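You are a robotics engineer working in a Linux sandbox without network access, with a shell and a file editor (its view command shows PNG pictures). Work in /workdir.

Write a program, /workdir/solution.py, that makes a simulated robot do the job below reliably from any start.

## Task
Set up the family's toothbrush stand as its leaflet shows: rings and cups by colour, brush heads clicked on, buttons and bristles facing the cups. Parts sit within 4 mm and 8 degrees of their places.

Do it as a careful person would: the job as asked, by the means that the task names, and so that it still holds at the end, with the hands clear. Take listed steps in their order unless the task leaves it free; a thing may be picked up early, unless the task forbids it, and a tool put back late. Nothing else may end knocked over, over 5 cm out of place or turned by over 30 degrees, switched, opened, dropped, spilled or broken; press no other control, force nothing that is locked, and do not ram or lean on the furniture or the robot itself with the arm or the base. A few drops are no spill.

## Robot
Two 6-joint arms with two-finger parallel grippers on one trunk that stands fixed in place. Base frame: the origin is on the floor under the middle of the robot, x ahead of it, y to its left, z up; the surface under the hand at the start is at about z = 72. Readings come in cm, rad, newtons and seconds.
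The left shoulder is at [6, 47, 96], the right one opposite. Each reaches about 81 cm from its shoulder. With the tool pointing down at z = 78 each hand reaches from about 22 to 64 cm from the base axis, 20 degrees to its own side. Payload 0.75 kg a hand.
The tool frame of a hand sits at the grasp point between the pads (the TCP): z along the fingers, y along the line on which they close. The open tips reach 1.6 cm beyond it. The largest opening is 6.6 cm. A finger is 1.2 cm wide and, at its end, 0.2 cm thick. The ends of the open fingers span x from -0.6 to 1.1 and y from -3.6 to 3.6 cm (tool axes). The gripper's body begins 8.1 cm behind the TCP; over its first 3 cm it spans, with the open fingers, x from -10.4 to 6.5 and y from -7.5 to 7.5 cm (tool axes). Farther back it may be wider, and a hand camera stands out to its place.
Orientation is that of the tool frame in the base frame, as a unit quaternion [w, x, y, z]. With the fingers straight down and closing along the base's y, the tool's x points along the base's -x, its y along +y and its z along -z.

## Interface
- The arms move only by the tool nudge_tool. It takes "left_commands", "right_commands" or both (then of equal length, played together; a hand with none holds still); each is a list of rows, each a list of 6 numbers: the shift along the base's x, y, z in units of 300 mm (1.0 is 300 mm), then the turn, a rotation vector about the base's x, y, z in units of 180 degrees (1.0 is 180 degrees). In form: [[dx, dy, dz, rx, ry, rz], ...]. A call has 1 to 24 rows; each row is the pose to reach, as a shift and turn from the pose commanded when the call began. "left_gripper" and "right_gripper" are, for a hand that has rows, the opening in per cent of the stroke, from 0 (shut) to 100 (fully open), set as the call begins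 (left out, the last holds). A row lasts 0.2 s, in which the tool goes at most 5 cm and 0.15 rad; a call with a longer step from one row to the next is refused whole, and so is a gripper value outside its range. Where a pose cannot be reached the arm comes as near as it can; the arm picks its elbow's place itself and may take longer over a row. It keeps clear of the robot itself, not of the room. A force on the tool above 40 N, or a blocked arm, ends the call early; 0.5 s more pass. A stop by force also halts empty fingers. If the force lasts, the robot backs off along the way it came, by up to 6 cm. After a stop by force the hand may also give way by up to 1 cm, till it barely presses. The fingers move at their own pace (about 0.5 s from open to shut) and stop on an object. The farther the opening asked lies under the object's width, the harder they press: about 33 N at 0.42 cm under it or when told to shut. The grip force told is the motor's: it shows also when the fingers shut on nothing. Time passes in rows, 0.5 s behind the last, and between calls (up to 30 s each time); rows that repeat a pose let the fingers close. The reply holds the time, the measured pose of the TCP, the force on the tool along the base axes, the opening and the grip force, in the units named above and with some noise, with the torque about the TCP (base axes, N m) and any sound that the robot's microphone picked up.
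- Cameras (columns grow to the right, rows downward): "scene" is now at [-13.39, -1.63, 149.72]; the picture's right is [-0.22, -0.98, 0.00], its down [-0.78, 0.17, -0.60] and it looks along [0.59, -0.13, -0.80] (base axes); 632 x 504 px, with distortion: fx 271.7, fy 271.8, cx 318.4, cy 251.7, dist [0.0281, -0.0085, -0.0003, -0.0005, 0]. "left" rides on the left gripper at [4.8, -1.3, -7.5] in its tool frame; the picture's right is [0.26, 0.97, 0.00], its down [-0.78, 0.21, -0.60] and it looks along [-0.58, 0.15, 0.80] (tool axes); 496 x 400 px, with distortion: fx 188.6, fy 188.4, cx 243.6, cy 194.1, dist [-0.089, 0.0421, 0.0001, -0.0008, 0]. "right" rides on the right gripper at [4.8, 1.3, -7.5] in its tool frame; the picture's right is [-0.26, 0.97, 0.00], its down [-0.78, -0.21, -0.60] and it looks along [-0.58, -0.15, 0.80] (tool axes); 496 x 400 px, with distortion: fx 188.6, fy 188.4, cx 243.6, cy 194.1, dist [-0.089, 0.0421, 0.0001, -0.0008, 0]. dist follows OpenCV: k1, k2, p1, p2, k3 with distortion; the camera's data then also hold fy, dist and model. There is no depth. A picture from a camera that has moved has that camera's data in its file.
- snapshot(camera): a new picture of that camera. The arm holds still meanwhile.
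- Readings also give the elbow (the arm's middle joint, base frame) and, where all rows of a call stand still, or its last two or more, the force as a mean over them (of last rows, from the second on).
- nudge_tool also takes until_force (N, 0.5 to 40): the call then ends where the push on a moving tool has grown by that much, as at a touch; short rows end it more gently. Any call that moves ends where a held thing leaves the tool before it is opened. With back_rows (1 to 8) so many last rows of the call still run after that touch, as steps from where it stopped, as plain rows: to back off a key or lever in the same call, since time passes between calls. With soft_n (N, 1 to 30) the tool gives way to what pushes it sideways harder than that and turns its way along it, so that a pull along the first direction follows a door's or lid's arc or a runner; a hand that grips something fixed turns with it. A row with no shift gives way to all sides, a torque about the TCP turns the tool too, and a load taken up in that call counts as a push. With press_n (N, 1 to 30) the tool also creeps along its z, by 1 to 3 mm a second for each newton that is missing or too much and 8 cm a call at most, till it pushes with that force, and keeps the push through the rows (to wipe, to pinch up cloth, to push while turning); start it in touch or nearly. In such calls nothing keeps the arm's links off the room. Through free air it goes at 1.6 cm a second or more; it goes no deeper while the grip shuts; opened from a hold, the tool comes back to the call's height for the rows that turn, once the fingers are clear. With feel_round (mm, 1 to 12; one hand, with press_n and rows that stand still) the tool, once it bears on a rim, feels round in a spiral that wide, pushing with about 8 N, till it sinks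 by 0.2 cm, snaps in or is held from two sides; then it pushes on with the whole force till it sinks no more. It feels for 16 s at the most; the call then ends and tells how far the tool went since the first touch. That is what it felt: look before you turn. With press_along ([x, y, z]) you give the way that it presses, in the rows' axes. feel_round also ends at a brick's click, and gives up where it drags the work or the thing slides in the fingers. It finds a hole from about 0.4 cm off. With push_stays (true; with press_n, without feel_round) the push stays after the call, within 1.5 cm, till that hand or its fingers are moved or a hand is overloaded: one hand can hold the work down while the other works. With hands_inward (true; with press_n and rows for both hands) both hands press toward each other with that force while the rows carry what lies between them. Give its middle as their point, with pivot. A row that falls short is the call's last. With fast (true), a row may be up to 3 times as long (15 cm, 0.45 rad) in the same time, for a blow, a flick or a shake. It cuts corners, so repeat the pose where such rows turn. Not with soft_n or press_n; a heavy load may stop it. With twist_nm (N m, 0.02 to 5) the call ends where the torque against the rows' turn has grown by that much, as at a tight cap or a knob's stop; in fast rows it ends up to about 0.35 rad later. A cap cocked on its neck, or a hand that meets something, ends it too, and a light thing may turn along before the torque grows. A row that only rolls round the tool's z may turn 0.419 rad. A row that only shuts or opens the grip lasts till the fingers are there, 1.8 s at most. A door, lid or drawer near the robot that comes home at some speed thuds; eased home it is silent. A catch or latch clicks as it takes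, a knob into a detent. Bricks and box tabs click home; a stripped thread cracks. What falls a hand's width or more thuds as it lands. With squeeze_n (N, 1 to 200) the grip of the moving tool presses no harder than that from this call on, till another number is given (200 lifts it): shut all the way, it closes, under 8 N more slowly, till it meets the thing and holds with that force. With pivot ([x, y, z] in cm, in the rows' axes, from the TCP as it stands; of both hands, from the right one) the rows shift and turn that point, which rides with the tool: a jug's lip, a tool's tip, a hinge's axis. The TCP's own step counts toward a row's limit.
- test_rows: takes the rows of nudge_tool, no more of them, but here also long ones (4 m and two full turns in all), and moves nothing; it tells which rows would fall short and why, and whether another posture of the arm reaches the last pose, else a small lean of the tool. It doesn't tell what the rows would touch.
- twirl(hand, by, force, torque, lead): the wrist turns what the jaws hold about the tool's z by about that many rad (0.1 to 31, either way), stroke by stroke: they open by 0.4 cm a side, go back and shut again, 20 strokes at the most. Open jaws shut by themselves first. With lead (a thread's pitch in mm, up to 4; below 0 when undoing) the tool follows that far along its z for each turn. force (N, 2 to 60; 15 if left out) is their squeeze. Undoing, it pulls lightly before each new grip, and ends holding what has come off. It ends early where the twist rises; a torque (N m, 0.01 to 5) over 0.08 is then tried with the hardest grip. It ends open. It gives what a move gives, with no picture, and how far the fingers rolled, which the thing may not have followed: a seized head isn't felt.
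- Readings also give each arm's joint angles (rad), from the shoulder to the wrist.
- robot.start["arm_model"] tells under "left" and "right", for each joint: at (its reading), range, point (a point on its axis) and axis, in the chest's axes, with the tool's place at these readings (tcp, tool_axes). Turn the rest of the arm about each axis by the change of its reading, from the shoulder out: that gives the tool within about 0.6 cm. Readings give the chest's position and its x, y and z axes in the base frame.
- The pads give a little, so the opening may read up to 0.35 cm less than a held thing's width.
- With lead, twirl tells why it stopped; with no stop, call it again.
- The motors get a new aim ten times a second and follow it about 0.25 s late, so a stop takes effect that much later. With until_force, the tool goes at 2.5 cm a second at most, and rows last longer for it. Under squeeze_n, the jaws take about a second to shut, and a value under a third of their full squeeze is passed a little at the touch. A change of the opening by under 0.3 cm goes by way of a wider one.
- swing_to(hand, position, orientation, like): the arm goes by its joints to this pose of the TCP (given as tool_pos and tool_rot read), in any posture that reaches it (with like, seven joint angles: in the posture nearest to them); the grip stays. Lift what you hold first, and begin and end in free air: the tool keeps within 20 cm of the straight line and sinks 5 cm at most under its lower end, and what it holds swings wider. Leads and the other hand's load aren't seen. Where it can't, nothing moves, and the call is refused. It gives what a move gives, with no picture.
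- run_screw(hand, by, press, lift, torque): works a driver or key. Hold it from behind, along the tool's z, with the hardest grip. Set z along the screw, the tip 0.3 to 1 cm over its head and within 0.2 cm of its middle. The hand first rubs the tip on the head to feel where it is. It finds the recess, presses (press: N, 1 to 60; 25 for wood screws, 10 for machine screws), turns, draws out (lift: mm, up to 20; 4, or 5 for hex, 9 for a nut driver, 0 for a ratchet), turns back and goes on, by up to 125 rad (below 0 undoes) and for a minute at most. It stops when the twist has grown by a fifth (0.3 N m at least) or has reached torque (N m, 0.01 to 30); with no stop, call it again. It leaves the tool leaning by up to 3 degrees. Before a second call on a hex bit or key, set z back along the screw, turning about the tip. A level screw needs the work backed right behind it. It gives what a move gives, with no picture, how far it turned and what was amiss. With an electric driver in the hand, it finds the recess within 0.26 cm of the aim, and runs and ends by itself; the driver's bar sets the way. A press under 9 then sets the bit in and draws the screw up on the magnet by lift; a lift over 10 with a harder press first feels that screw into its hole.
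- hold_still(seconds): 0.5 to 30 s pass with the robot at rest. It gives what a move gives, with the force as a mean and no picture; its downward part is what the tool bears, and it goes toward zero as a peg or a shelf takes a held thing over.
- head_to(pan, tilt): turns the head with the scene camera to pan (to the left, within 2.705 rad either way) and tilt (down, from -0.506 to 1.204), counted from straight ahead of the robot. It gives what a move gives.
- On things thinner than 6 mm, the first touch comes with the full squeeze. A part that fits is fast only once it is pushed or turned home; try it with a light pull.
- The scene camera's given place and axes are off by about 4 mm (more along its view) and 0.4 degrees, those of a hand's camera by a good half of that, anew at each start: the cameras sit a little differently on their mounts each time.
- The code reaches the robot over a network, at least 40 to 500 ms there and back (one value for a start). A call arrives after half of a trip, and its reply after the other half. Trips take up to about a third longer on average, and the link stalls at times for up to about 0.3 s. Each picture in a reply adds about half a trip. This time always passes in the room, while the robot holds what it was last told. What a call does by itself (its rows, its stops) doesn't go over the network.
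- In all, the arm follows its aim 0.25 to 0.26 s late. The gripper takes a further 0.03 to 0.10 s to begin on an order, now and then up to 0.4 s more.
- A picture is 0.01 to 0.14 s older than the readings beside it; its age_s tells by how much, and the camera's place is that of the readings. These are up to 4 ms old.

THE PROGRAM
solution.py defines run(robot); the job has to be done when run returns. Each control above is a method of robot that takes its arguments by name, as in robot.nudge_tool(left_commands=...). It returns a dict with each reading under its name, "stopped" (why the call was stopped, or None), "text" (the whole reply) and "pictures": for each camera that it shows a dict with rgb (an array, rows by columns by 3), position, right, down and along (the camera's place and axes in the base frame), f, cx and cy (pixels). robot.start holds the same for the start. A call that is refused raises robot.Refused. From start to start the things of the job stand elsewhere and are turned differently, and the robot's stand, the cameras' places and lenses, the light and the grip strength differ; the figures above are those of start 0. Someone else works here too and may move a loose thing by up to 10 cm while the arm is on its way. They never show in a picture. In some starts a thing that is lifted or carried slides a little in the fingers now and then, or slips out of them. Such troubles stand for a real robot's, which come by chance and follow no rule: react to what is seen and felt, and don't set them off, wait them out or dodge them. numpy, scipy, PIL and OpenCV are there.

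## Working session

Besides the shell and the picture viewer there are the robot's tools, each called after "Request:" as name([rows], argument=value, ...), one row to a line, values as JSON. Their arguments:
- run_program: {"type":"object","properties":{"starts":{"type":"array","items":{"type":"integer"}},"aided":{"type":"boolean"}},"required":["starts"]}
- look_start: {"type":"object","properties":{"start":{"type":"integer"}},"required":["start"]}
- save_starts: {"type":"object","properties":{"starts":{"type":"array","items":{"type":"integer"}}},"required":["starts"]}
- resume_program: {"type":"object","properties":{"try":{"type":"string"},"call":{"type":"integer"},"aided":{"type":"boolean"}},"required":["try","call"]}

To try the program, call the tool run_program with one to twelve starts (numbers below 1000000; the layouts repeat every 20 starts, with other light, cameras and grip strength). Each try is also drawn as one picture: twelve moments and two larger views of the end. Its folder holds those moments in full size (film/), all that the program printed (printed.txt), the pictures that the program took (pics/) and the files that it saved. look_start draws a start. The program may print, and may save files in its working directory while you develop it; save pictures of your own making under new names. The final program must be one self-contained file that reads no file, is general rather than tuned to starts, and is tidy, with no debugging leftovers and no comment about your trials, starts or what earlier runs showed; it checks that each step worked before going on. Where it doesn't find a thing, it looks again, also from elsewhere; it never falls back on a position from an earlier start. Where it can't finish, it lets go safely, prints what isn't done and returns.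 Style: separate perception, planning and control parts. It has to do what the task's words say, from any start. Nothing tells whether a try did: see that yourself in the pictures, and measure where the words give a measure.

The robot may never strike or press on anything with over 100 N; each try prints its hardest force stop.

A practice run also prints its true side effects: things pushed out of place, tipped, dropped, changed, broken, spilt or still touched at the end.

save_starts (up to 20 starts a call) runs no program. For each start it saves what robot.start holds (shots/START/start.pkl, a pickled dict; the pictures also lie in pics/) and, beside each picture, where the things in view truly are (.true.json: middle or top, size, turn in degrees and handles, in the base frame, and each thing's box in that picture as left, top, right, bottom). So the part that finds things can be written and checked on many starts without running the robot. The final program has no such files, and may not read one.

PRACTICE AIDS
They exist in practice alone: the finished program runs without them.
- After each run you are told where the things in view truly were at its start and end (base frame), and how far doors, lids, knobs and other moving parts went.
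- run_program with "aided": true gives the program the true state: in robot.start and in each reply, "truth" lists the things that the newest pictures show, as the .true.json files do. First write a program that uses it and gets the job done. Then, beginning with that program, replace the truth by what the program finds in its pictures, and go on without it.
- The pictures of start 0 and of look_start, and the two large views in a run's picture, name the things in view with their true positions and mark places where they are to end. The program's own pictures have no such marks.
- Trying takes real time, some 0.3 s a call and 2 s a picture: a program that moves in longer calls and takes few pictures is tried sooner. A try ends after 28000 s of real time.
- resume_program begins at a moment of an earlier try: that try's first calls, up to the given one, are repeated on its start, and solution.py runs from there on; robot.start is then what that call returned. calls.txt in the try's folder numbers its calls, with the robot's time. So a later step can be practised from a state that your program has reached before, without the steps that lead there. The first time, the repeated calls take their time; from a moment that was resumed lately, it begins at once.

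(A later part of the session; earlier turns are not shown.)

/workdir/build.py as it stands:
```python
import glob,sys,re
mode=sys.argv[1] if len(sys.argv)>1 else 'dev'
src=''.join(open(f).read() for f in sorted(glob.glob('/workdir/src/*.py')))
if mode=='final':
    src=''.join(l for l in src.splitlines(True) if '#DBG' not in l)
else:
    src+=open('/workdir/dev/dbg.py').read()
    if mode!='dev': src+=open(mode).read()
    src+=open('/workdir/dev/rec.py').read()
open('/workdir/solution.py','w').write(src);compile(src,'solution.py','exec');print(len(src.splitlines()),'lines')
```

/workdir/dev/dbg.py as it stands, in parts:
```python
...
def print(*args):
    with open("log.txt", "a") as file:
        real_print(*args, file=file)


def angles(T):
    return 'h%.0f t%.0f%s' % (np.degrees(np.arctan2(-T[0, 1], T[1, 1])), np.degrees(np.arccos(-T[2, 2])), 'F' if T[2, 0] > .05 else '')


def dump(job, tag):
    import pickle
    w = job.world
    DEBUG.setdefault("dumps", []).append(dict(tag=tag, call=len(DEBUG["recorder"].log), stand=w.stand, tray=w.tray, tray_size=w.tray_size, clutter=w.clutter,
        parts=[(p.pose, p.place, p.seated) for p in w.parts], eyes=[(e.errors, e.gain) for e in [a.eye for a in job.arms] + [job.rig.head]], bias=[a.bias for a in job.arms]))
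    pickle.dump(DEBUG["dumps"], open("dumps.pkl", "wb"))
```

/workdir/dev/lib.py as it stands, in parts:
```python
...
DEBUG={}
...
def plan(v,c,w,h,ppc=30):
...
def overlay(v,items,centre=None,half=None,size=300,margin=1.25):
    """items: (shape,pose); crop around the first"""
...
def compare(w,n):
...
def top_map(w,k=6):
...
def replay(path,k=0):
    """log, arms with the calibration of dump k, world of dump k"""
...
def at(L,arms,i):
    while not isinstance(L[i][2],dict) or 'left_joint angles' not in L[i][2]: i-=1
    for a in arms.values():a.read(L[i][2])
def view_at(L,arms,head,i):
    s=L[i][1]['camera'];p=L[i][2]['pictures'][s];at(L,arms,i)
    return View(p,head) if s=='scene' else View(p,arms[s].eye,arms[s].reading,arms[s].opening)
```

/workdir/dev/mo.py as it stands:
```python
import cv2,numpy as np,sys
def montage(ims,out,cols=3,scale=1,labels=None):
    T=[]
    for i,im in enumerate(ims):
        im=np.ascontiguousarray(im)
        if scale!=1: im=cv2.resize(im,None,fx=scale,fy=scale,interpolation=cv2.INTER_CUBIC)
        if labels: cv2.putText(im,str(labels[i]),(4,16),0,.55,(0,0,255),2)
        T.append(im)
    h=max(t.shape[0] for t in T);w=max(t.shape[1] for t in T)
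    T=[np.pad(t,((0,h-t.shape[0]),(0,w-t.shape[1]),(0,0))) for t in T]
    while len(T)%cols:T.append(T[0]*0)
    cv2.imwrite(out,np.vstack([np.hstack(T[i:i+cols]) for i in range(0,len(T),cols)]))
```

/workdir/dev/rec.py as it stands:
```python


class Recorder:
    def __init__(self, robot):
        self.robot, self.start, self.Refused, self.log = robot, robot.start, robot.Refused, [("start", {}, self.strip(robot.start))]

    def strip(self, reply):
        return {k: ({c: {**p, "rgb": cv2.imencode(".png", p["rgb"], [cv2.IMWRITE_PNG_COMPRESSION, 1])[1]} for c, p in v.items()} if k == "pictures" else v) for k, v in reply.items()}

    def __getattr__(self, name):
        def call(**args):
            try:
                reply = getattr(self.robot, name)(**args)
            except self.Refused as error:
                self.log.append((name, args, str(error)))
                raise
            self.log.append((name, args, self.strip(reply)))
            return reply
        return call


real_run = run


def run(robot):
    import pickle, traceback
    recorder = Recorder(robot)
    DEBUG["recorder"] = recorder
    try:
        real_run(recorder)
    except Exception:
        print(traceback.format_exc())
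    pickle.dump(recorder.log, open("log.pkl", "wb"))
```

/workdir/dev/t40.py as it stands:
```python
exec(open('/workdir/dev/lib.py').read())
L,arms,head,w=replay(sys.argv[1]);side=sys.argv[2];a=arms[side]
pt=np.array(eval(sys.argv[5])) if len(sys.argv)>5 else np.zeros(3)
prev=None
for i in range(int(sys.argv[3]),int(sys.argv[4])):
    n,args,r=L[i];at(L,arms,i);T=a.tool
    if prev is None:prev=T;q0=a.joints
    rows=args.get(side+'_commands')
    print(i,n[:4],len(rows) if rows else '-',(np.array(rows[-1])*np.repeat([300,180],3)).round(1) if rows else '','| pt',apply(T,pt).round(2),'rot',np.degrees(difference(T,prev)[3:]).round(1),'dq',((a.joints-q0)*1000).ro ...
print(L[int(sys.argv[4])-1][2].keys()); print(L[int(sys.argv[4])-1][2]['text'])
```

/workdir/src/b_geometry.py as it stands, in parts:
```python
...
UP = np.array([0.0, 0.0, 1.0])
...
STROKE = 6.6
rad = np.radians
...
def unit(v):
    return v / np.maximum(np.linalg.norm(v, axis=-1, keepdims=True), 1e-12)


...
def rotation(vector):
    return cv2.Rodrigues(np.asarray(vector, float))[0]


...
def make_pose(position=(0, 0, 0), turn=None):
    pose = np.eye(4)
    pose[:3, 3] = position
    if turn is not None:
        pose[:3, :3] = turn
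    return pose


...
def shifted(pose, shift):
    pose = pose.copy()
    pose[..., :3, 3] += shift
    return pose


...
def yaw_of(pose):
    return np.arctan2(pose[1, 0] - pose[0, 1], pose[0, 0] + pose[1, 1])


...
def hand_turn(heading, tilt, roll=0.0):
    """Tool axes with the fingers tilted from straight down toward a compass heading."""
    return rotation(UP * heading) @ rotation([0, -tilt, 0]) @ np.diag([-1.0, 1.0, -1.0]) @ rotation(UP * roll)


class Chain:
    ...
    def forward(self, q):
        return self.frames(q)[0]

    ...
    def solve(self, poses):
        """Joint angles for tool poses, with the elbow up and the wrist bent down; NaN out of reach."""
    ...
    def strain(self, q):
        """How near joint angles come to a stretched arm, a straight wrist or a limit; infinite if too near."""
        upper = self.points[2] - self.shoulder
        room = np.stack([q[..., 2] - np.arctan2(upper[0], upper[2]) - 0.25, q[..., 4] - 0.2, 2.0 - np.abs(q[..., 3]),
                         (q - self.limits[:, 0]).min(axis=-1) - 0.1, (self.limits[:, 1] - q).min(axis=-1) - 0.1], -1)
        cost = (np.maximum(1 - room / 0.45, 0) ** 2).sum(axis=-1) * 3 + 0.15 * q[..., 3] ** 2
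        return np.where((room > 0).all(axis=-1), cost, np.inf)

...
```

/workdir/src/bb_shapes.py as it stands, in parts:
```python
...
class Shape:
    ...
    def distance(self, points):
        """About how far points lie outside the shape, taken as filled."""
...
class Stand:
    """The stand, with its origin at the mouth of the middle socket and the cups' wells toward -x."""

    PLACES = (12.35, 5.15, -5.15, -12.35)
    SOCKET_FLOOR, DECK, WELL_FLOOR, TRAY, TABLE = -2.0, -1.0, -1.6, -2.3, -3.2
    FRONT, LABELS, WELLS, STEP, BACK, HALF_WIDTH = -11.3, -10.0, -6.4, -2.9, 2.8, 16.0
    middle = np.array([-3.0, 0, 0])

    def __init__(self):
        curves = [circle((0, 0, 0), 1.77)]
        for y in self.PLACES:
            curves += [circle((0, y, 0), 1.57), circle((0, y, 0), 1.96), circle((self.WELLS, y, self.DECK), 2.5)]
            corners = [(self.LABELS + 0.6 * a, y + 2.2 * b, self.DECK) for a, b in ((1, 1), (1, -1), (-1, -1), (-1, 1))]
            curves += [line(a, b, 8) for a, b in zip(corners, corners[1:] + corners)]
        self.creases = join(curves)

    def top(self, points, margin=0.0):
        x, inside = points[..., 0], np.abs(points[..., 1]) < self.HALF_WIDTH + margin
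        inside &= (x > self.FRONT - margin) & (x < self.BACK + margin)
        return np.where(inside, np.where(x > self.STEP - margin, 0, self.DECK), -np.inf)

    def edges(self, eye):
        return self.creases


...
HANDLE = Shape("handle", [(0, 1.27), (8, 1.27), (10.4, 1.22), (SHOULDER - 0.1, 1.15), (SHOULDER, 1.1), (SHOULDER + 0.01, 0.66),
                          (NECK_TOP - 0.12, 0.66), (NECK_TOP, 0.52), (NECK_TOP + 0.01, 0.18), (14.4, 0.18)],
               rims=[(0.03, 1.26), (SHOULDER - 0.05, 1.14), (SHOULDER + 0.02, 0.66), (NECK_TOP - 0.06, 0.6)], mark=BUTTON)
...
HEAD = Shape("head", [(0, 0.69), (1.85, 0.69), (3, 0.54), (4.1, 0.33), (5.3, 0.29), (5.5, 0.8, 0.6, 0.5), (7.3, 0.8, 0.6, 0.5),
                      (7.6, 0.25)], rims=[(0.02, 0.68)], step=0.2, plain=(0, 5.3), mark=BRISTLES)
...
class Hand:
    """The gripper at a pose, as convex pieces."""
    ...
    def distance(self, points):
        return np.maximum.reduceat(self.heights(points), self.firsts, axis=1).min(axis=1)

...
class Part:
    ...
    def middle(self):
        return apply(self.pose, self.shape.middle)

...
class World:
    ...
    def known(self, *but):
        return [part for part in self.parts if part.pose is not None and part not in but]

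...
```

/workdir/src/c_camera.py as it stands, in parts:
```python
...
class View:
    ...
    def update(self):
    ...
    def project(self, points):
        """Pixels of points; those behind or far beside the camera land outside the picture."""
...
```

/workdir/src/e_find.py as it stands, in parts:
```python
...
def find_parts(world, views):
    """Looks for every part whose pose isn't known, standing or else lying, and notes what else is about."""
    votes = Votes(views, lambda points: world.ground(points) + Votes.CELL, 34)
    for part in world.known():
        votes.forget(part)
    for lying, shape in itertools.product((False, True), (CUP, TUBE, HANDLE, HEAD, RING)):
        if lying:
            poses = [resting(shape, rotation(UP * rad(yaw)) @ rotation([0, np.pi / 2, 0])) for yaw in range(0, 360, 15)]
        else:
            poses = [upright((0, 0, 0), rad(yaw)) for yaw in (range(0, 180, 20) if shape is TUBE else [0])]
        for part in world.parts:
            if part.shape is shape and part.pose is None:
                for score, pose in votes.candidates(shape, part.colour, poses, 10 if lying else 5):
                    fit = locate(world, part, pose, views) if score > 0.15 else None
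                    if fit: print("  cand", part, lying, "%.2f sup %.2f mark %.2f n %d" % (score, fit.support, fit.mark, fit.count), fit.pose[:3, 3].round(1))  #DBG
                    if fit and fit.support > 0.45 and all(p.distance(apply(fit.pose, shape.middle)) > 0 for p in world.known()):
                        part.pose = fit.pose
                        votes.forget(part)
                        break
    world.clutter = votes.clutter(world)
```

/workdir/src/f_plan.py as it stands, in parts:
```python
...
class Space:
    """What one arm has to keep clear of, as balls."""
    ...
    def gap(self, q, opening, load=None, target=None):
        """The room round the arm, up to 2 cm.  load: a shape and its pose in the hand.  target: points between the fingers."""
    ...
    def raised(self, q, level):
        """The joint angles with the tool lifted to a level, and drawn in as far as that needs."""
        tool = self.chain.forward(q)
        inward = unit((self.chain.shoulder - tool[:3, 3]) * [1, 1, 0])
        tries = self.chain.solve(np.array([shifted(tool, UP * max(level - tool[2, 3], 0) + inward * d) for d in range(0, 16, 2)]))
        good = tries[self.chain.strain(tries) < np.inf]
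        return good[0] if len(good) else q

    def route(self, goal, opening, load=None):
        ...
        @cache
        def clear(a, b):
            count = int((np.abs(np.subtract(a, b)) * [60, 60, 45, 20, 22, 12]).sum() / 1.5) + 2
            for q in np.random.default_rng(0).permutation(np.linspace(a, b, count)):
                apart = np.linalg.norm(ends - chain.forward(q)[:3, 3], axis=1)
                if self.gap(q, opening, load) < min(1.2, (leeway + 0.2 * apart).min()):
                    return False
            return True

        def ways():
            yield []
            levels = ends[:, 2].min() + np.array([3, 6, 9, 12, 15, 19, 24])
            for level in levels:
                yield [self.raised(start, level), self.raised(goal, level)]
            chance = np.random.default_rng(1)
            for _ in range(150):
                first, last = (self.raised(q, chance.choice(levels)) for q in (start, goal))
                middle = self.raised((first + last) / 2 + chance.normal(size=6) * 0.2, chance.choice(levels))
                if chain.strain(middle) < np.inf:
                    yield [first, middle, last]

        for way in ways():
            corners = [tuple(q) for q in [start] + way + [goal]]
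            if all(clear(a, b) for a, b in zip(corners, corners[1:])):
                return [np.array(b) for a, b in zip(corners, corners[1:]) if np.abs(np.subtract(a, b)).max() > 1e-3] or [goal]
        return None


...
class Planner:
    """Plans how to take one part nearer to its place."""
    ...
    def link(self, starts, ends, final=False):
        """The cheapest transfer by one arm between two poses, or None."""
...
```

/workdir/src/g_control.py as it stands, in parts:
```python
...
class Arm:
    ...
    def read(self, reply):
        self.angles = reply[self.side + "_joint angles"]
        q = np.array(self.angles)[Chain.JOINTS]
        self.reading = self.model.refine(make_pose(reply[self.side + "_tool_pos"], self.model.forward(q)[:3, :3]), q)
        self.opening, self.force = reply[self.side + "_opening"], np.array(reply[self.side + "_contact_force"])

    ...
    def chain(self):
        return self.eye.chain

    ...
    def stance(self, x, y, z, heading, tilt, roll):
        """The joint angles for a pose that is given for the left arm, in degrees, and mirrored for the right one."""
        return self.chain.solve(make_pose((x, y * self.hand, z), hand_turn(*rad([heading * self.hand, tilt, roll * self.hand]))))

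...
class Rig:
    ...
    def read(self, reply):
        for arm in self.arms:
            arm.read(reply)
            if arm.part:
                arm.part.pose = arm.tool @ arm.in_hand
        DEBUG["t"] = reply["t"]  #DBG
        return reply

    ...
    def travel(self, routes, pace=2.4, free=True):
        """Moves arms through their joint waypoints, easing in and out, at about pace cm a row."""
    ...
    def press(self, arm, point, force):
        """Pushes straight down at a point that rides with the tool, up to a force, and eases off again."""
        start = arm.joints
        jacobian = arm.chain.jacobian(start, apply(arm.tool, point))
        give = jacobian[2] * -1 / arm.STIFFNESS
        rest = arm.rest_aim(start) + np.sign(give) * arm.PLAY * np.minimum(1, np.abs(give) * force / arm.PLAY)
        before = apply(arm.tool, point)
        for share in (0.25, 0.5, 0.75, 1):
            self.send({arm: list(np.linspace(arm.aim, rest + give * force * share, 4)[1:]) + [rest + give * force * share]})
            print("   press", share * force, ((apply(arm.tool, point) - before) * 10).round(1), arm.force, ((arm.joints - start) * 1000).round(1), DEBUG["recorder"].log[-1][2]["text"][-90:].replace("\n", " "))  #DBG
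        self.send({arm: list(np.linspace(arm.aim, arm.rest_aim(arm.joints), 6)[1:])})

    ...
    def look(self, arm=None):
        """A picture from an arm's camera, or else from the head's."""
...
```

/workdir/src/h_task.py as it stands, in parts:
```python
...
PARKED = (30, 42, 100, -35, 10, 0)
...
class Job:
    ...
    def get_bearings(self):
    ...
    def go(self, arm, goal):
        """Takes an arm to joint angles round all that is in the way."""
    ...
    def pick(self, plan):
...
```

```bash
cd /workdir; cat runs/013_start2/log.txt
```

```text
A 0.8 |   0.0   0.0   0.0  30.0  20.0   0.0 |  -0.1  -0.7   1.1  18.7   9.6   0.4 |  -3.4   1.1  -2.3
A 0.9 |   0.0   0.0   0.0   0.0   0.0   0.0 |  -0.0   0.1   0.9   0.4  -5.0   3.7 |   0.1  -1.0  -0.3
A 0.8 |   0.0   0.0   0.0  30.0  20.0   0.0 |  -0.1  -1.7   3.7  26.8  12.9   6.3 |  -5.2   1.5  -3.6
A 0.9 |   0.0   0.0   0.0   0.0   0.0   0.0 |  -0.5  -0.7   1.5  -0.6  -0.6   5.1 |   0.0   0.3  -0.1
A 0.8 |   0.0   0.0   0.0  30.0  20.0   0.0 |  -0.3  -1.5   2.8  18.2  10.2   5.6 |  -3.6   1.5  -2.4
A 0.9 |   0.0   0.0   0.0   0.0   0.0   0.0 |  -0.2  -1.6   3.0   2.1  -0.8   5.8 |  -0.7   0.2  -0.4
A 0.8 |   0.0   0.0   0.0  30.0  20.0   0.0 |   0.1  -0.3   1.1  16.4  12.8   5.4 |  -3.3   1.7  -2.3
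A 0.9 |   0.0   0.0   0.0   0.0   0.0   0.0 |  -0.1  -2.0   3.7   0.9  -0.9   6.2 |  -0.6   0.3  -0.3
A 0.8 |   0.0   0.0   0.0  30.0  20.0   0.0 |  -0.5  -1.4   2.0  22.6  12.5   4.8 |  -4.1   1.6  -2.7
A 0.9 |   0.0   0.0   0.0   0.0   0.0   0.0 |   0.0  -1.6   3.4   0.8  -0.9   6.4 |  -0.6   0.2  -0.4
A 0.8 |   0.0   0.0   0.0  30.0  20.0   0.0 |   0.1  -1.5   3.0  16.0   8.3   6.1 |  -3.3   1.1  -2.2
A 0.9 |   0.0   0.0   0.0   0.0   0.0   0.0 |   0.0  -1.1   1.4  -4.4  -4.9   7.0 |   0.7  -0.7   0.7
B5 0.8 |   0.0   0.0   0.0   0.0   2.0   0.0 |   0.1  -1.9   3.2  -7.9  -3.4   7.9 |   0.8   0.1   0.9
B5 0.8 |   0.0   0.0   0.0   0.0   4.0   0.0 |  -0.1  -2.2   3.6  -8.0  -3.7   7.9 |   0.8   0.2   0.9
B5 0.9 |   0.0   0.0   0.0   0.0   6.0   0.0 |  -0.1  -2.3   3.4  -7.8  -3.5   7.7 |   0.8   0.2   1.0
B5 0.8 |   0.0   0.0   0.0   0.0   8.0   0.0 |  -0.1  -2.3   3.4  -7.8  -3.5   7.7 |   0.8   0.2   1.0
B5 0.8 |   0.0   0.0   0.0   0.0  10.0   0.0 |   0.3  -1.5   2.6  -2.8  12.8   5.8 |  -1.0   3.2   0.0
B5 0.9 |   0.0   0.0   0.0   0.0  12.0   0.0 |   0.3  -1.3   1.8  -2.5  14.2   5.4 |  -1.0   3.3   0.1
B5 0.8 |   0.0   0.0   0.0   0.0  14.0   0.0 |   0.3  -1.1   0.7  -2.0  14.8   4.6 |  -0.9   3.2   0.3
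B5 0.8 |   0.0   0.0   0.0   0.0  16.0   0.0 |   0.4  -0.8   0.3  -1.9  15.0   4.5 |  -0.9   3.1   0.3
B5 0.8 |   0.0   0.0   0.0   0.0  18.0   0.0 |   0.4  -0.8  -0.0  -1.8  14.1   4.2 |  -0.8   2.9   0.4
B5 0.8 |   0.0   0.0   0.0   0.0  20.0   0.0 |   0.2  -1.2   0.6  -2.5  16.2   5.3 |  -0.9   3.5   0.4
B4 0.8 |   0.0   0.0   0.0   4.0  20.0   0.0 |   0.1  -2.2   1.7  -4.5  16.0   5.3 |  -0.7   3.9   0.8
B4 0.9 |   0.0   0.0   0.0   8.0  20.0   0.0 |   0.2  -1.8   1.4  -4.6  16.1   7.5 |  -0.7   3.7   0.7
B4 0.8 |   0.0   0.0   0.0  12.0  20.0   0.0 |   0.3  -1.1  -1.5   9.6  19.6   3.5 |  -2.4   3.0  -0.3
B4 0.8 |   0.0   0.0   0.0  16.0  20.0   0.0 |   0.3  -1.1  -1.5   9.6  19.6   3.5 |  -2.4   3.0  -0.3
B4 0.8 |   0.0   0.0   0.0  20.0  20.0   0.0 |   0.3  -1.1  -1.5   9.6  19.6   3.5 |  -2.4   3.0  -0.3
B4 0.9 |   0.0   0.0   0.0  24.0  20.0   0.0 |   0.2  -1.2  -1.1  17.5  21.4   3.7 |  -3.7   2.9  -1.3
B4 0.8 |   0.0   0.0   0.0  28.0  20.0   0.0 |   0.2  -1.2  -1.1  17.5  21.4   5.7 |  -3.7   2.9  -1.3
B4 0.8 |   0.0   0.0   0.0  32.0  20.0   0.0 |   0.1  -0.5  -1.8  26.5  24.3   5.6 |  -5.0   2.8  -2.5
B2 0.8 |   0.0   4.0   0.0  32.0  20.0   0.0 |   0.5  -0.6  -1.3  26.3  14.3   6.2 |  -4.4   0.5  -2.4
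B2 0.8 |   0.0   8.0   0.0  32.0  20.0   0.0 |   0.1  -1.3   0.1  27.9  14.5   6.5 |  -4.8   0.9  -2.7
B2 0.9 |   0.0  12.0   0.0  32.0  20.0   0.0 |   0.3  -1.0  -0.4  26.5  12.5   5.6 |  -4.5   0.4  -2.5
B2 0.8 |   0.0  16.0   0.0  32.0  20.0   0.0 |   0.6   5.7  -0.8  26.9  20.2   5.2 |  -5.3   2.1  -6.2
B2 0.9 |   0.0  20.0   0.0  32.0  20.0   0.0 |   0.7   9.0  -1.0  26.8  18.2   5.4 |  -5.3   1.8  -7.9
B2 0.9 |   0.0  24.0   0.0  32.0  20.0   0.0 |   0.6  11.5   0.1  24.0  15.0   8.8 |  -5.0   1.6  -9.3
B2 0.8 |   0.0  28.0   0.0  32.0  20.0   0.0 |   0.7  17.7  -2.3  26.5  21.8   7.9 |  -5.6   2.7 -12.3
B2 0.8 |   0.0  32.0   0.0  32.0  20.0   0.0 |   0.7  18.8  -0.6  26.7  18.0   7.6 |  -5.8   2.2 -13.4
B2 0.8 |   0.0  36.0   0.0  32.0  20.0   0.0 |   0.5  26.1  -0.8  26.7  22.8   7.5 |  -6.3   3.7 -17.4
B2 0.8 |   0.0  40.0   0.0  32.0  20.0   0.0 |   1.3  28.5  -1.4  26.7  22.6   8.0 |  -6.6   3.2 -18.4
creep 0.0 |   0.0  40.0   0.0  32.0  20.0   0.0 |   1.3  29.5  -1.7  26.3  22.0   8.6 |  -6.5   3.1 -18.8
creep 0.0 |   0.0  40.0   0.0  32.0  20.0   0.0 |   0.9  31.0  -3.3  27.4  23.2   6.4 |  -6.3   3.3 -19.2
creep 0.0 |   0.0  40.0   0.0  32.0  20.0   0.0 |   1.2  31.8  -3.7  27.2  23.1   7.0 |  -6.3   3.1 -19.5
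creep 0.0 |   0.0  40.0   0.0  32.0  20.0   0.0 |   1.5  32.7  -4.1  27.4  23.6   6.8 |  -6.5   3.0 -19.9
creep 0.0 |   0.0  40.0   0.0  32.0  20.0   0.0 |   1.5  33.3  -3.6  26.9  22.9   7.8 |  -6.5   3.0 -20.3
B1 0.8 |   2.0  40.0   0.0  32.0  20.0   0.0 |   1.5  33.0  -2.6  26.5  20.5   8.4 |  -6.4   2.7 -20.4
B1 0.9 |   4.0  40.0   0.0  32.0  20.0   0.0 |   1.7  33.3  -2.9  26.5  20.5   8.6 |  -6.4   2.6 -20.5
B1 0.8 |   6.0  40.0   0.0  32.0  20.0   0.0 |   1.7  32.6  -1.6  26.4  18.8   7.5 |  -6.5   2.5 -20.5
B1 0.8 |   8.0  40.0   0.0  32.0  20.0   0.0 |   3.8  32.8  -1.7  26.3  20.8   7.7 |  -7.4   1.9 -20.6
B1 0.8 |  10.0  40.0   0.0  32.0  20.0   0.0 |   5.3  33.9  -4.0  28.0  22.7   4.4 |  -7.8   1.2 -20.6
B1 0.9 |  12.0  40.0   0.0  32.0  20.0   0.0 |   7.7  33.2  -2.4  27.4  23.0   6.3 |  -8.8   0.5 -20.7
B1 0.8 |  14.0  40.0   0.0  32.0  20.0   0.0 |   9.9  34.2  -4.8  30.1  27.1   5.3 |  -9.8  -0.3 -20.8
B1 0.8 |  16.0  40.0   0.0  32.0  20.0   0.0 |  12.1  33.1  -2.1  28.3  26.1   7.8 | -10.7  -0.9 -20.9
creep 0.0 |  16.0  40.0   0.0  32.0  20.0   0.0 |  12.4  33.4  -3.1  28.6  26.7   7.5 | -10.7  -1.1 -20.8
creep 0.0 |  16.0  40.0   0.0  32.0  20.0   0.0 |  12.6  33.5  -3.0  27.6  25.4   9.5 | -10.5  -1.4 -20.7
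creep 0.0 |  16.0  40.0   0.0  32.0  20.0   0.0 |  13.0  35.4  -6.9  29.5  28.4   6.4 | -10.5  -1.8 -20.7
creep 0.0 |  16.0  40.0   0.0  32.0  20.0   0.0 |  13.8  36.4  -7.8  28.6  28.2   7.2 | -10.4  -2.3 -20.8
glide  -1.7  -1.9   4.4 | -0.6  -1.3  -0.4 |  0.3   1.4   0.6 |  0.2   0.9   0.8 |  2.3  -0.0   1.4 |  4.1   0.6  -0.7
glide  -1.5  -2.5   4.9 | -0.4  -0.9   0.3 |  0.2   0.5  -0.2 | -0.3   0.2   0.9 | -0.6  -0.7  -0.5 |  1.4   0.1  -2.7
glide  -0.9  -2.6   3.7 |  0.6   0.5   1.4 |  0.2   0.4   0.7 |  0.9   0.6   0.0 |  1.4   0.4   1.2 |  1.4   0.4  -1.8
glide  -1.3  -1.6   6.1 |  0.3   0.7  -0.2 |  0.4   0.1   0.8 |  0.5   0.5   1.1 |  0.7   0.3   1.1 |  2.2   0.8  -1.1
glide  -1.4  -2.7   2.8 |  1.4  -0.4  -0.3 |  1.7   1.0   2.2 |  2.1   1.5   3.3 |  0.4   0.7   0.7 | -0.2   0.6  -4.2
glide  -2.0  -3.7   5.5 | -0.0   0.9  -0.7 | -0.0   0.5   0.0 | -0.1   0.5   0.3 | -0.4  -0.2  -0.8 |  1.5   0.6  -2.1
glide  -1.0  -2.7   2.7 | -0.5  -0.2  -1.8 |  0.4  -0.5  -0.0 | -0.4   0.4  -0.5 |  0.1   0.4   0.8 |  1.2   0.4  -2.8
glide  -0.4  -3.0   7.1 |  0.0  -0.3  -0.5 | -0.8   0.1  -2.1 |  0.6   0.2   0.2 | -0.0  -0.5   0.4 |  2.0   0.4   0.6
glide  -2.3  -2.7   5.7 | -0.5   1.2   1.0 |  0.1   0.9  -0.3 |  0.5   0.6   0.0 |  0.8   0.2   0.5 |  2.4   0.6  -1.9
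glide  -3.5  -3.7   5.9 | -0.4   0.8  -0.5 |  0.0   0.4  -0.5 |  0.5   0.2   0.2 |  0.8  -0.2   1.5 |  1.0  -1.0  -2.0
```

```bash
cd /workdir
cat > dev/t42.py <<'EOF'
exec(open('/workdir/dev/lib.py').read())
class R: pass
for run,side,shape,place in (('012_start7','left',HANDLE,1),('012_start0','right',HANDLE,2),('012_start1','right',None,0)):
    L,arms,head,w=replay('runs/'+run,-1);at(L,arms,len(L)-1);a=arms[side];o=[x for x in arms.values() if x is not a][0]
    if shape:
        j=Job.__new__(Job);j.world=w;j.arms=list(arms.values());DEBUG.update(t=0,recorder=R());DEBUG['recorder'].log=[];angles=lambda T:''
        p=j.plan(shape,place);goal=a.chain.solve(shifted(p.part.pose@p.pick.grasp,p.pick.away))
    else:goal=a.stance(*PARKED)
    sp=Space(w,a,o)
    print(run,a.joints,goal,[sp.gap(q,a.opening) for q in (a.joints,goal)])
    for q in (a.joints,goal):
        for lv in (88,92,96,100,105):
            r=sp.raised(q,lv);print('   ',lv,a.chain.forward(r)[:3,3],np.array([sp.gap(x,a.opening) for x in np.linspace(q,r,8)]).round(1))
    cv2.imwrite('/tmp/m_%s.png'%run,top_map(w))
cv2.imwrite('/tmp/m.png',np.hstack([cv2.imread('/tmp/m_012_start%d.png'%k) for k in (7,0)]))
EOF
export OMP_NUM_THREADS=1 OPENBLAS_NUM_THREADS=1; python3 dev/t42.py
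```

```text
handle 1 left final 3.3   0 0
012_start7 [ 0.138 -0.464  2.225  0.077  1.228 -0.524] [ 0.619  0.737  1.509 -1.206  0.8    1.904] [2.0, np.float64(0.6246241120020797)]
    88 [ 30.194  42.173 100.151] [2. 2. 2. 2. 2. 2. 2. 2.]
    92 [ 30.194  42.173 100.151] [2. 2. 2. 2. 2. 2. 2. 2.]
    96 [ 30.194  42.173 100.151] [2. 2. 2. 2. 2. 2. 2. 2.]
    100 [ 30.194  42.173 100.151] [2. 2. 2. 2. 2. 2. 2. 2.]
    105 [ 30.194  42.173 105.004] [2. 2. 2. 2. 2. 2. 2. 2.]
    88 [59.301 25.623 88.   ] [0.6 0.7 0.7 0.7 0.7 1.2 1.1 1.1]
    92 [59.302 25.623 92.001] [0.6 0.7 0.6 1.  1.1 1.8 2.  2. ]
    96 [59.303 25.622 96.001] [0.6 0.6 1.  1.1 2.  2.  2.  2. ]
    100 [ 59.304  25.621 100.002] [0.6 0.5 0.8 2.  2.  2.  2.  2. ]
    105 [ 59.306  25.621 105.003] [0.6 0.6 1.1 2.  2.  2.  2.  2. ]
handle 2 right final 3.4   0 0
012_start0 [ 0.55   0.72   1.42   1.099  0.55  -1.511] [ 0.804  0.831  1.336 -1.038  1.043  1.938] [2.0, np.float64(0.498912078491114)]
    88 [53.316 -7.133 88.02 ] [2. 2. 2. 2. 2. 2. 2. 2.]
    92 [53.315 -7.134 92.02 ] [2. 2. 2. 2. 2. 2. 2. 2.]
    96 [53.315 -7.134 96.019] [2. 2. 2. 2. 2. 2. 2. 2.]
    100 [ 53.314  -7.135 100.019] [2. 2. 2. 2. 2. 2. 2. 2.]
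    105 [ 53.314  -7.136 105.019] [2. 2. 2. 2. 2. 2. 2. 2.]
    88 [ 54.403 -18.301  88.017] [0.5 0.6 0.6 0.6 0.9 1.1 1.2 1.3]
    92 [ 54.402 -18.301  92.017] [0.5 0.6 0.7 1.1 1.2 2.  2.  2. ]
    96 [ 54.402 -18.301  96.016] [0.5 0.6 0.9 1.4 2.  2.  2.  2. ]
    100 [ 54.402 -18.301 100.016] [0.5 0.6 0.8 2.  2.  2.  2.  2. ]
    105 [ 54.402 -18.301 105.016] [0.5 0.7 1.5 2.  2.  2.  2.  2. ]
012_start1 [ 0.868  0.849  1.247 -1.007  0.584  1.435] [ 0.145 -0.449  2.224  0.083  1.212 -0.489] [np.float64(0.6938456173501077), 2.0]
    88 [54.118 -4.443 88.   ] [0.7 0.7 0.7 0.7 0.8 1.  1.2 1.5]
    92 [54.118 -4.442 92.   ] [0.7 0.7 0.7 1.1 1.5 1.6 2.  2. ]
    96 [54.118 -4.441 96.   ] [0.7 0.7 0.9 1.6 1.6 2.  2.  2. ]
    100 [ 54.118  -4.44  100.   ] [0.7 0.6 1.2 1.6 2.  2.  2.  2. ]
    105 [ 54.119  -4.438 105.   ] [0.7 0.7 1.6 2.  2.  2.  2.  2. ]
    88 [ 30.024 -41.99   99.99 ] [2. 2. 2. 2. 2. 2. 2. 2.]
    92 [ 30.024 -41.99   99.99 ] [2. 2. 2. 2. 2. 2. 2. 2.]
    96 [ 30.024 -41.99   99.99 ] [2. 2. 2. 2. 2. 2. 2. 2.]
    100 [ 30.024 -41.99   99.995] [2. 2. 2. 2. 2. 2. 2. 2.]
    105 [ 30.026 -41.99  104.995] [2. 2. 2. 2. 2. 2. 2. 2.]
```

View /tmp/m.png

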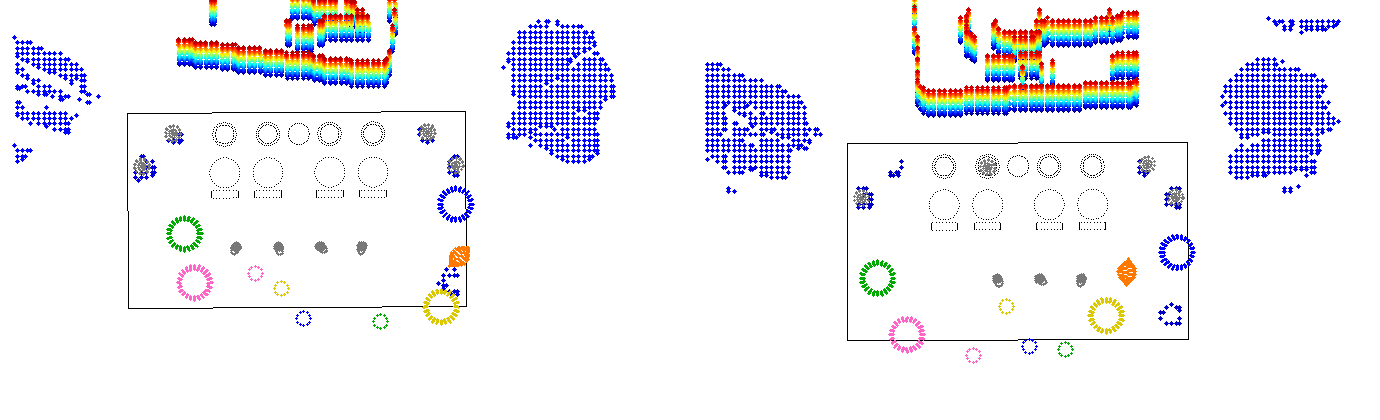

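```bash
cd /workdir; for s in 0 1 7; do grep "cand" runs/012_start$s/log.txt | awk '{ if ($0 ~ /head/ || $0 ~ /True/) print }' | head -24; echo; done; cat > dev/t43.py <<'EOF'
exec(open('/workdir/dev/lib.py').read())
for r in sys.argv[1:]:
    L,arms,head,w=replay(r);print(r,w.stand[:3,3],np.degrees(yaw_of(w.stand)).round(1),compare(w,int(r.split('start')[1])))
EOF
export OMP_NUM_THREADS=1 OPENBLAS_NUM_THREADS=1; python3 dev/t43.py runs/012_start*
```

```text
  cand head False 0.57 sup 0.45 mark 0.72 n 380 [38.5 11.7 72.8]
  cand head False 0.54 sup 0.65 mark 0.87 n 412 [38.5  4.8 72.9]
  cand head False 0.57 sup 0.45 mark 0.72 n 380 [38.5 11.7 72.8]
  cand head False 0.52 sup 0.62 mark 0.85 n 420 [38.5 -2.2 72.9]
  cand head False 0.57 sup 0.45 mark 0.72 n 380 [38.5 11.7 72.8]
  cand head False 0.47 sup 0.16 mark 0.00 n 453 [81.4 17.5 72. ]
  cand head False 0.46 sup 0.16 mark 0.00 n 439 [ 81.8 -23.2  71.9]
  cand head False 0.44 sup 0.66 mark 0.76 n 391 [38.6 -9.2 72.9]
  cand head False 0.57 sup 0.45 mark 0.72 n 380 [38.5 11.7 72.8]
  cand head False 0.47 sup 0.16 mark 0.00 n 453 [81.4 17.5 72. ]
  cand head False 0.46 sup 0.16 mark 0.00 n 439 [ 81.8 -23.2  71.9]
  cand head False 0.43 sup 0.05 mark 0.00 n 372 [ 17.9 -57.   71.9]
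  cand head False 0.42 sup 0.07 mark 0.00 n 428 [18.1  8.  71.9]
  cand head True 0.50 sup 0.16 mark 0.00 n 495 [81.  14.4 73.3]
  cand head True 0.48 sup 0.09 mark 0.00 n 504 [ 81.7 -20.4  73.2]
  cand head True 0.46 sup 0.17 mark 0.00 n 475 [80.9 18.2 72.8]
  cand head True 0.45 sup 0.11 mark 0.00 n 466 [ 82.2 -24.   72.6]
  cand head True 0.44 sup 0.19 mark 0.00 n 417 [ 68.1 -21.6  72.4]
  cand head True 0.44 sup 0.01 mark 0.00 n 440 [ 22.9 -57.2  72.1]
  cand head True 0.43 sup 0.18 mark 0.00 n 495 [65.8 14.9 72.5]
  cand head True 0.43 sup 0.14 mark 0.09 n 455 [38.  10.2 74.6]
  cand head True 0.43 sup 0.13 mark 0.00 n 485 [81.4 -9.3 73. ]
  cand head True 0.43 sup 0.12 mark 0.00 n 494 [81.   3.7 72.8]

  cand head False 0.63 sup 0.67 mark 0.80 n 404 [38.9 -9.2 73. ]
  cand head False 0.61 sup 0.54 mark 0.69 n 399 [38.6 11.8 73. ]
  cand head False 0.54 sup 0.65 mark 0.79 n 417 [38.7  4.8 73.1]
  cand head False 0.53 sup 0.62 mark 0.52 n 417 [38.8 -2.2 73.1]

  cand head False 0.59 sup 0.66 mark 0.81 n 434 [44.  -4.3 73.2]
  cand head False 0.56 sup 0.64 mark 0.78 n 413 [43.9  9.6 73.3]
  cand head False 0.54 sup 0.62 mark 0.78 n 426 [43.9  2.7 73.3]
  cand head False 0.51 sup 0.55 mark 0.67 n 382 [43.8 16.6 73.3]

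runs/012_start0 [57.288  1.274 75.119] 0.2 ha(-1 2 -1 y-1) riB(1 3 -2) cuB(1 2 -2) ha(1 3 -2 y-1) riP(1 2 -0) cuP(0 1 -1) ha(-0 2 -1 y-0) riG(0 3 -0) cuG(-1 2 -2) ha(1 3 -2 y-1) riY(0 3 -0) cuY(1 2 -2) tuO(1 2 -0 y-0) he(-0 -69 -0 y47) he(-0 3 -0 y-3) he(-0 3 -0 y-5)
runs/012_start1 [57.506  1.532 75.356] 0.6 ha(-0 5 2 y-1) riB(3 3 1) cuB(5 3 0) ha(5 5 1 y-0) riP(2 2 0) cuP(0 2 -0) ha(-1 4 1 y-0) riG(4 3 0 L8) cuG(-0 4 -0) ha(5 4 1 y-1) riY(2 3 1) cuY(5 2 1) tuO(6 4 3 y0) he(1 3 1 y-1) he(1 4 2 y-5) he(2 3 2 y-3)
runs/012_start2 [57.102  0.713 75.588] -0.4 ha(-0 -3 3 y-2) riB(-2 -1 4) cuB(-3 -2 2) ha(-3 -3 3 y0) riP(-1 -1 4) cuP(1 -1 4) ha(1 -3 3 y-2) riG(-2 -1 4 L4) cuG(1 -2 4) ha(-3 -2 2 y-1) riY(-1 -1 4) cuY(-2 -0 4) tuO(-4 -1 4 y-0) he(-1 -1 4 y-4) he(-2 -1 4 y1) he(-2 -1 3 y4)
runs/012_start7 [62.658  6.217 75.568] 0.3 ha(3 2 3 y-0) riB(4 1 3) cuB(5 2 3) ha(5 2 3 y-0) riP(4 1 3) cuP(3 1 4) ha(2 1 3 y-2) riG(5 1 4) cuG(2 1 2) ha(4 2 3 y-1) riY(4 1 3) cuY(4 3 -0) tuO(4 2 6 y-1) he(3 1 4 y-5) he(3 2 4 y-5) he(4 2 4 y-1)
```

```bash
cd /workdir; python3 - <<'EOF'
import re
p='src/f_plan.py';s=open(p).read()
old=s[s.index("        @cache\n        def clear(a, b):"):s.index("        def ways():")]
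new='''        @cache
        def clear(a, b, wide):
            count = int((np.abs(np.subtract(a, b)) * [60, 60, 45, 20, 22, 12]).sum() / 1.5) + 2
            for q in np.random.default_rng(0).permutation(np.linspace(a, b, count)):
                apart = np.linalg.norm(ends - chain.forward(q)[:3, 3], axis=1)
                if self.gap(q, opening, load) < min(1.2 if wide else 0.4, (leeway + 0.2 * wide * apart).min()):
                    return False
            return True

'''
s=s.replace(old,new)
s=s.replace('''            if all(clear(a, b) for a, b in zip(corners, corners[1:])):''','''            if all(clear(a, b, not way or 0 < i < len(way)) for i, (a, b) in enumerate(zip(corners, corners[1:]))):''')
open(p,'w').write(s)
p='src/e_find.py';s=open(p).read()
s=s.replace("if fit and fit.support > 0.45 and all(","if fit and fit.support + 0.2 * fit.mark > 0.45 and all(")
open(p,'w').write(s)
p='src/bb_shapes.py';s=open(p).read()
s=s.replace("SOCKET_FLOOR, DECK, WELL_FLOOR, TRAY, TABLE = -2.0,","SOCKET_FLOOR, DECK, WELL_FLOOR, TRAY, TABLE = -1.7,")
open(p,'w').write(s)
EOF
cat > dev/exp5.py <<'EOF'

def run(robot):
    job=Job(robot);job.get_bearings();w=job.world;rig=job.rig;left,right=job.arms
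    heads=sorted((p for p in w.known() if p.shape is HEAD),key=lambda p:-p.middle[1]);part=heads[0]
    planner=Planner(w,[left],part);plan=planner.link(planner.here,planner.here)
    print(angles(part.pose@plan.pick.grasp));job.pick(plan)
    down=left.in_hand[:3,2]*-1;t0=np.arccos(down[2])
    job.go(left,left.chain.solve(make_pose((42,2,100),hand_turn(rad(-80),t0+rad(65)))))
    for el,dist,h in ((-15,13,100),(-25,11.5,100),(0,12,80)):
        focus=part.pose[:3,3];heading=rad(h)
        eye=focus+dist*(rotation(UP*heading)@[-np.cos(rad(el)),0,np.sin(rad(el))]);axes=hand_turn(heading,rad(72-el))
        q=right.chain.solve(make_pose(eye-axes@right.eye.seat[:3,3],axes));print(q,right.chain.strain(q),Hand(right.chain.forward(q),STROKE).distance(np.vstack([part.cloud,Hand(left.tool,left.opening).corners])).min())
        if Hand(right.chain.forward(q),STROKE).distance(np.vstack([part.cloud,Hand(left.tool,left.opening).corners])).min()>1:
            rig.travel({right:[right.chain.solve(shifted(right.chain.forward(q),(0,-8,2)))]});rig.travel({right:[q]},1.2);job.look(right);print('pic',len(DEBUG['recorder'].log)-1,part.pose.tolist())
    dump(job,'end')
EOF
python3 build.py dev/exp5.py
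```

```text
1828 lines
```

Request:
run_program(starts=[2])

```text
start 2: the program ran to its end; ended at 136 s after 67 calls; force stops 0; side effects: teeth head0 is still touched; picture: runs/014_start2/film.png
truly, at the start (base frame, cm): toothbrush handle middle [57.5, 22.0, 80.1], turned -65.0 degrees; blue name ring middle [30.5, -2.2, 73.3], turned -15.0 degrees; blue rinsing cup middle [40.8, -26.4, 76.8], turned 163.0 degrees; toothbrush handle middle [57.5, -20.5, 80.1], turned -130.0 degrees; pink name ring middle [31.5, 10.0, 73.3], turned -90.0 degrees; pink rinsing cup middle [31.9, 16.9, 76.8], turned 151.0 degrees; toothbrush handle middle [52.0, 27.2, 80.1], turned -105.0 degrees; green name ring middle [29.8, -7.9, 73.3], turned -168.0 degrees; green rinsing cup middle [40.8, 26.9, 76.8], turned 76.0 degrees; toothbrush handle middle [52.0, -25.2, 80.1], turned -35.0 degrees; yellow name ring middle [34.2, 4.3, 73.3], turned -62.0 degrees; yellow rinsing cup middle [31.3, -14.9, 76.8], turned -95.0 degrees; orange toothpaste tube middle [39.4, -41.3, 78.3], turned -81.0 degrees; brush head middle [38.3, 11.6, 76.7], turned -120.0 degrees; brush head middle [38.3, 4.4, 76.7], turned -70.0 degrees; brush head middle [38.4, -2.7, 76.7], turned -40.0 degrees
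truly, at the end (base frame, cm): toothbrush handle middle [57.5, 22.0, 80.1], turned -65.0 degrees; blue name ring middle [30.5, -2.2, 73.3], turned -15.0 degrees; blue rinsing cup middle [40.8, -26.4, 76.8], turned 163.0 degrees; toothbrush handle middle [57.5, -20.5, 80.1], turned -130.0 degrees; pink name ring middle [31.5, 10.0, 73.3], turned -90.0 degrees; pink rinsing cup middle [31.9, 16.9, 76.8], turned 151.0 degrees; toothbrush handle middle [52.0, 27.2, 80.1], turned -105.0 degrees; green name ring middle [29.8, -7.9, 73.3], turned -168.0 degrees; green rinsing cup middle [40.8, 26.9, 76.8], turned 76.0 degrees; toothbrush handle middle [52.0, -25.2, 80.1], turned -35.0 degrees; yellow name ring middle [34.2, 4.3, 73.3], turned -62.0 degrees; yellow rinsing cup middle [31.3, -14.9, 76.8], turned -95.0 degrees; orange toothpaste tube middle [39.4, -41.3, 78.3], turned -81.0 degrees; brush head middle [41.6, 3.2, 100.6], turned -59.0 degrees; brush head middle [38.3, 4.4, 76.7], turned -70.0 degrees; brush head middle [38.4, -2.7, 76.7], turned -40.0 degrees
```

```bash
cd /workdir; grep -v cand runs/014_start2/log.txt | cut -c1-200; cat > dev/t44.py <<'EOF'
exec(open('/workdir/dev/lib.py').read())
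L,arms,head,w=replay('runs/014_start2',-1);ims=[]
for line in open('runs/014_start2/log.txt'):
    if line.startswith('pic'):
        _,i,T=line.split(' ',2);T=np.array(eval(T));v=view_at(L,arms,head,int(i))
        c=v.project(T[:3,3]);print(np.linalg.norm(v.position-T[:3,3]),np.degrees(np.arccos(-unit(v.position-T[:3,3])@T[:3,2])))
        ims.append(overlay(v,[],c,28,420))
cv2.imwrite('/tmp/m.png',np.hstack(ims))
EOF
export OMP_NUM_THREADS=1 OPENBLAS_NUM_THREADS=1; python3 dev/t44.py
```

```text
stand 0.42492458 0.4789480833850571
h-125 t35
   seen 0.49 mark 0.85 n 64 [ 0.08  0.05 -0.  ] lean 0.1 turn -2.9
   settled [-0.8  0.1 -0.5] 3
   gripped 1.22 1.38 [-0.3 -0.4 -0.7]
   held 0.66 n 36 spread 0.12 [-0.14  0.14  0.25] [-0.4 -0.9  0.2] 1.22
[ 0.49457933  0.61999891  1.50851994  1.69866685  1.27210617 -2.13933167] 0.7602549198542505 2.797319671438225
pic 61 [[-0.9845256369176029, 0.07190208252783649, -0.15981039008822204, 42.41772864954022], [-0.17521849249032437, -0.41839212856293034, 0.8912050867482733, -0.20595048651764225], [-0.002783907578881
[ 0.52180231  0.70103428  1.49694795  1.87880873  1.36741199 -2.25111647] 2.1439168398759048 1.5932063392959794
pic 64 [[-0.9845205299783878, 0.07189904340032675, -0.15984321571212534, 42.428019511241416], [-0.17524688553553652, -0.4184022247297544, 0.8911947640394244, -0.21608039790035916], [-0.002802706044097
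[ 0.62513439  0.34331802  1.74318168  1.67229788  0.72918697 -1.99829047] 0.6410688324308593 1.7445193075159464
pic 67 [[-0.9845257057896736, 0.07118955695483228, -0.1601286408482932, 42.438314723000495], [-0.17520637604573547, -0.4178340531005837, 0.8914692534588383, -0.21729159844369184], [-0.0034438978305405
12.962661369681678 9.674410075968602
11.392975121034253 0.4487049033746673
12.083822867254035 31.144674095286963
```

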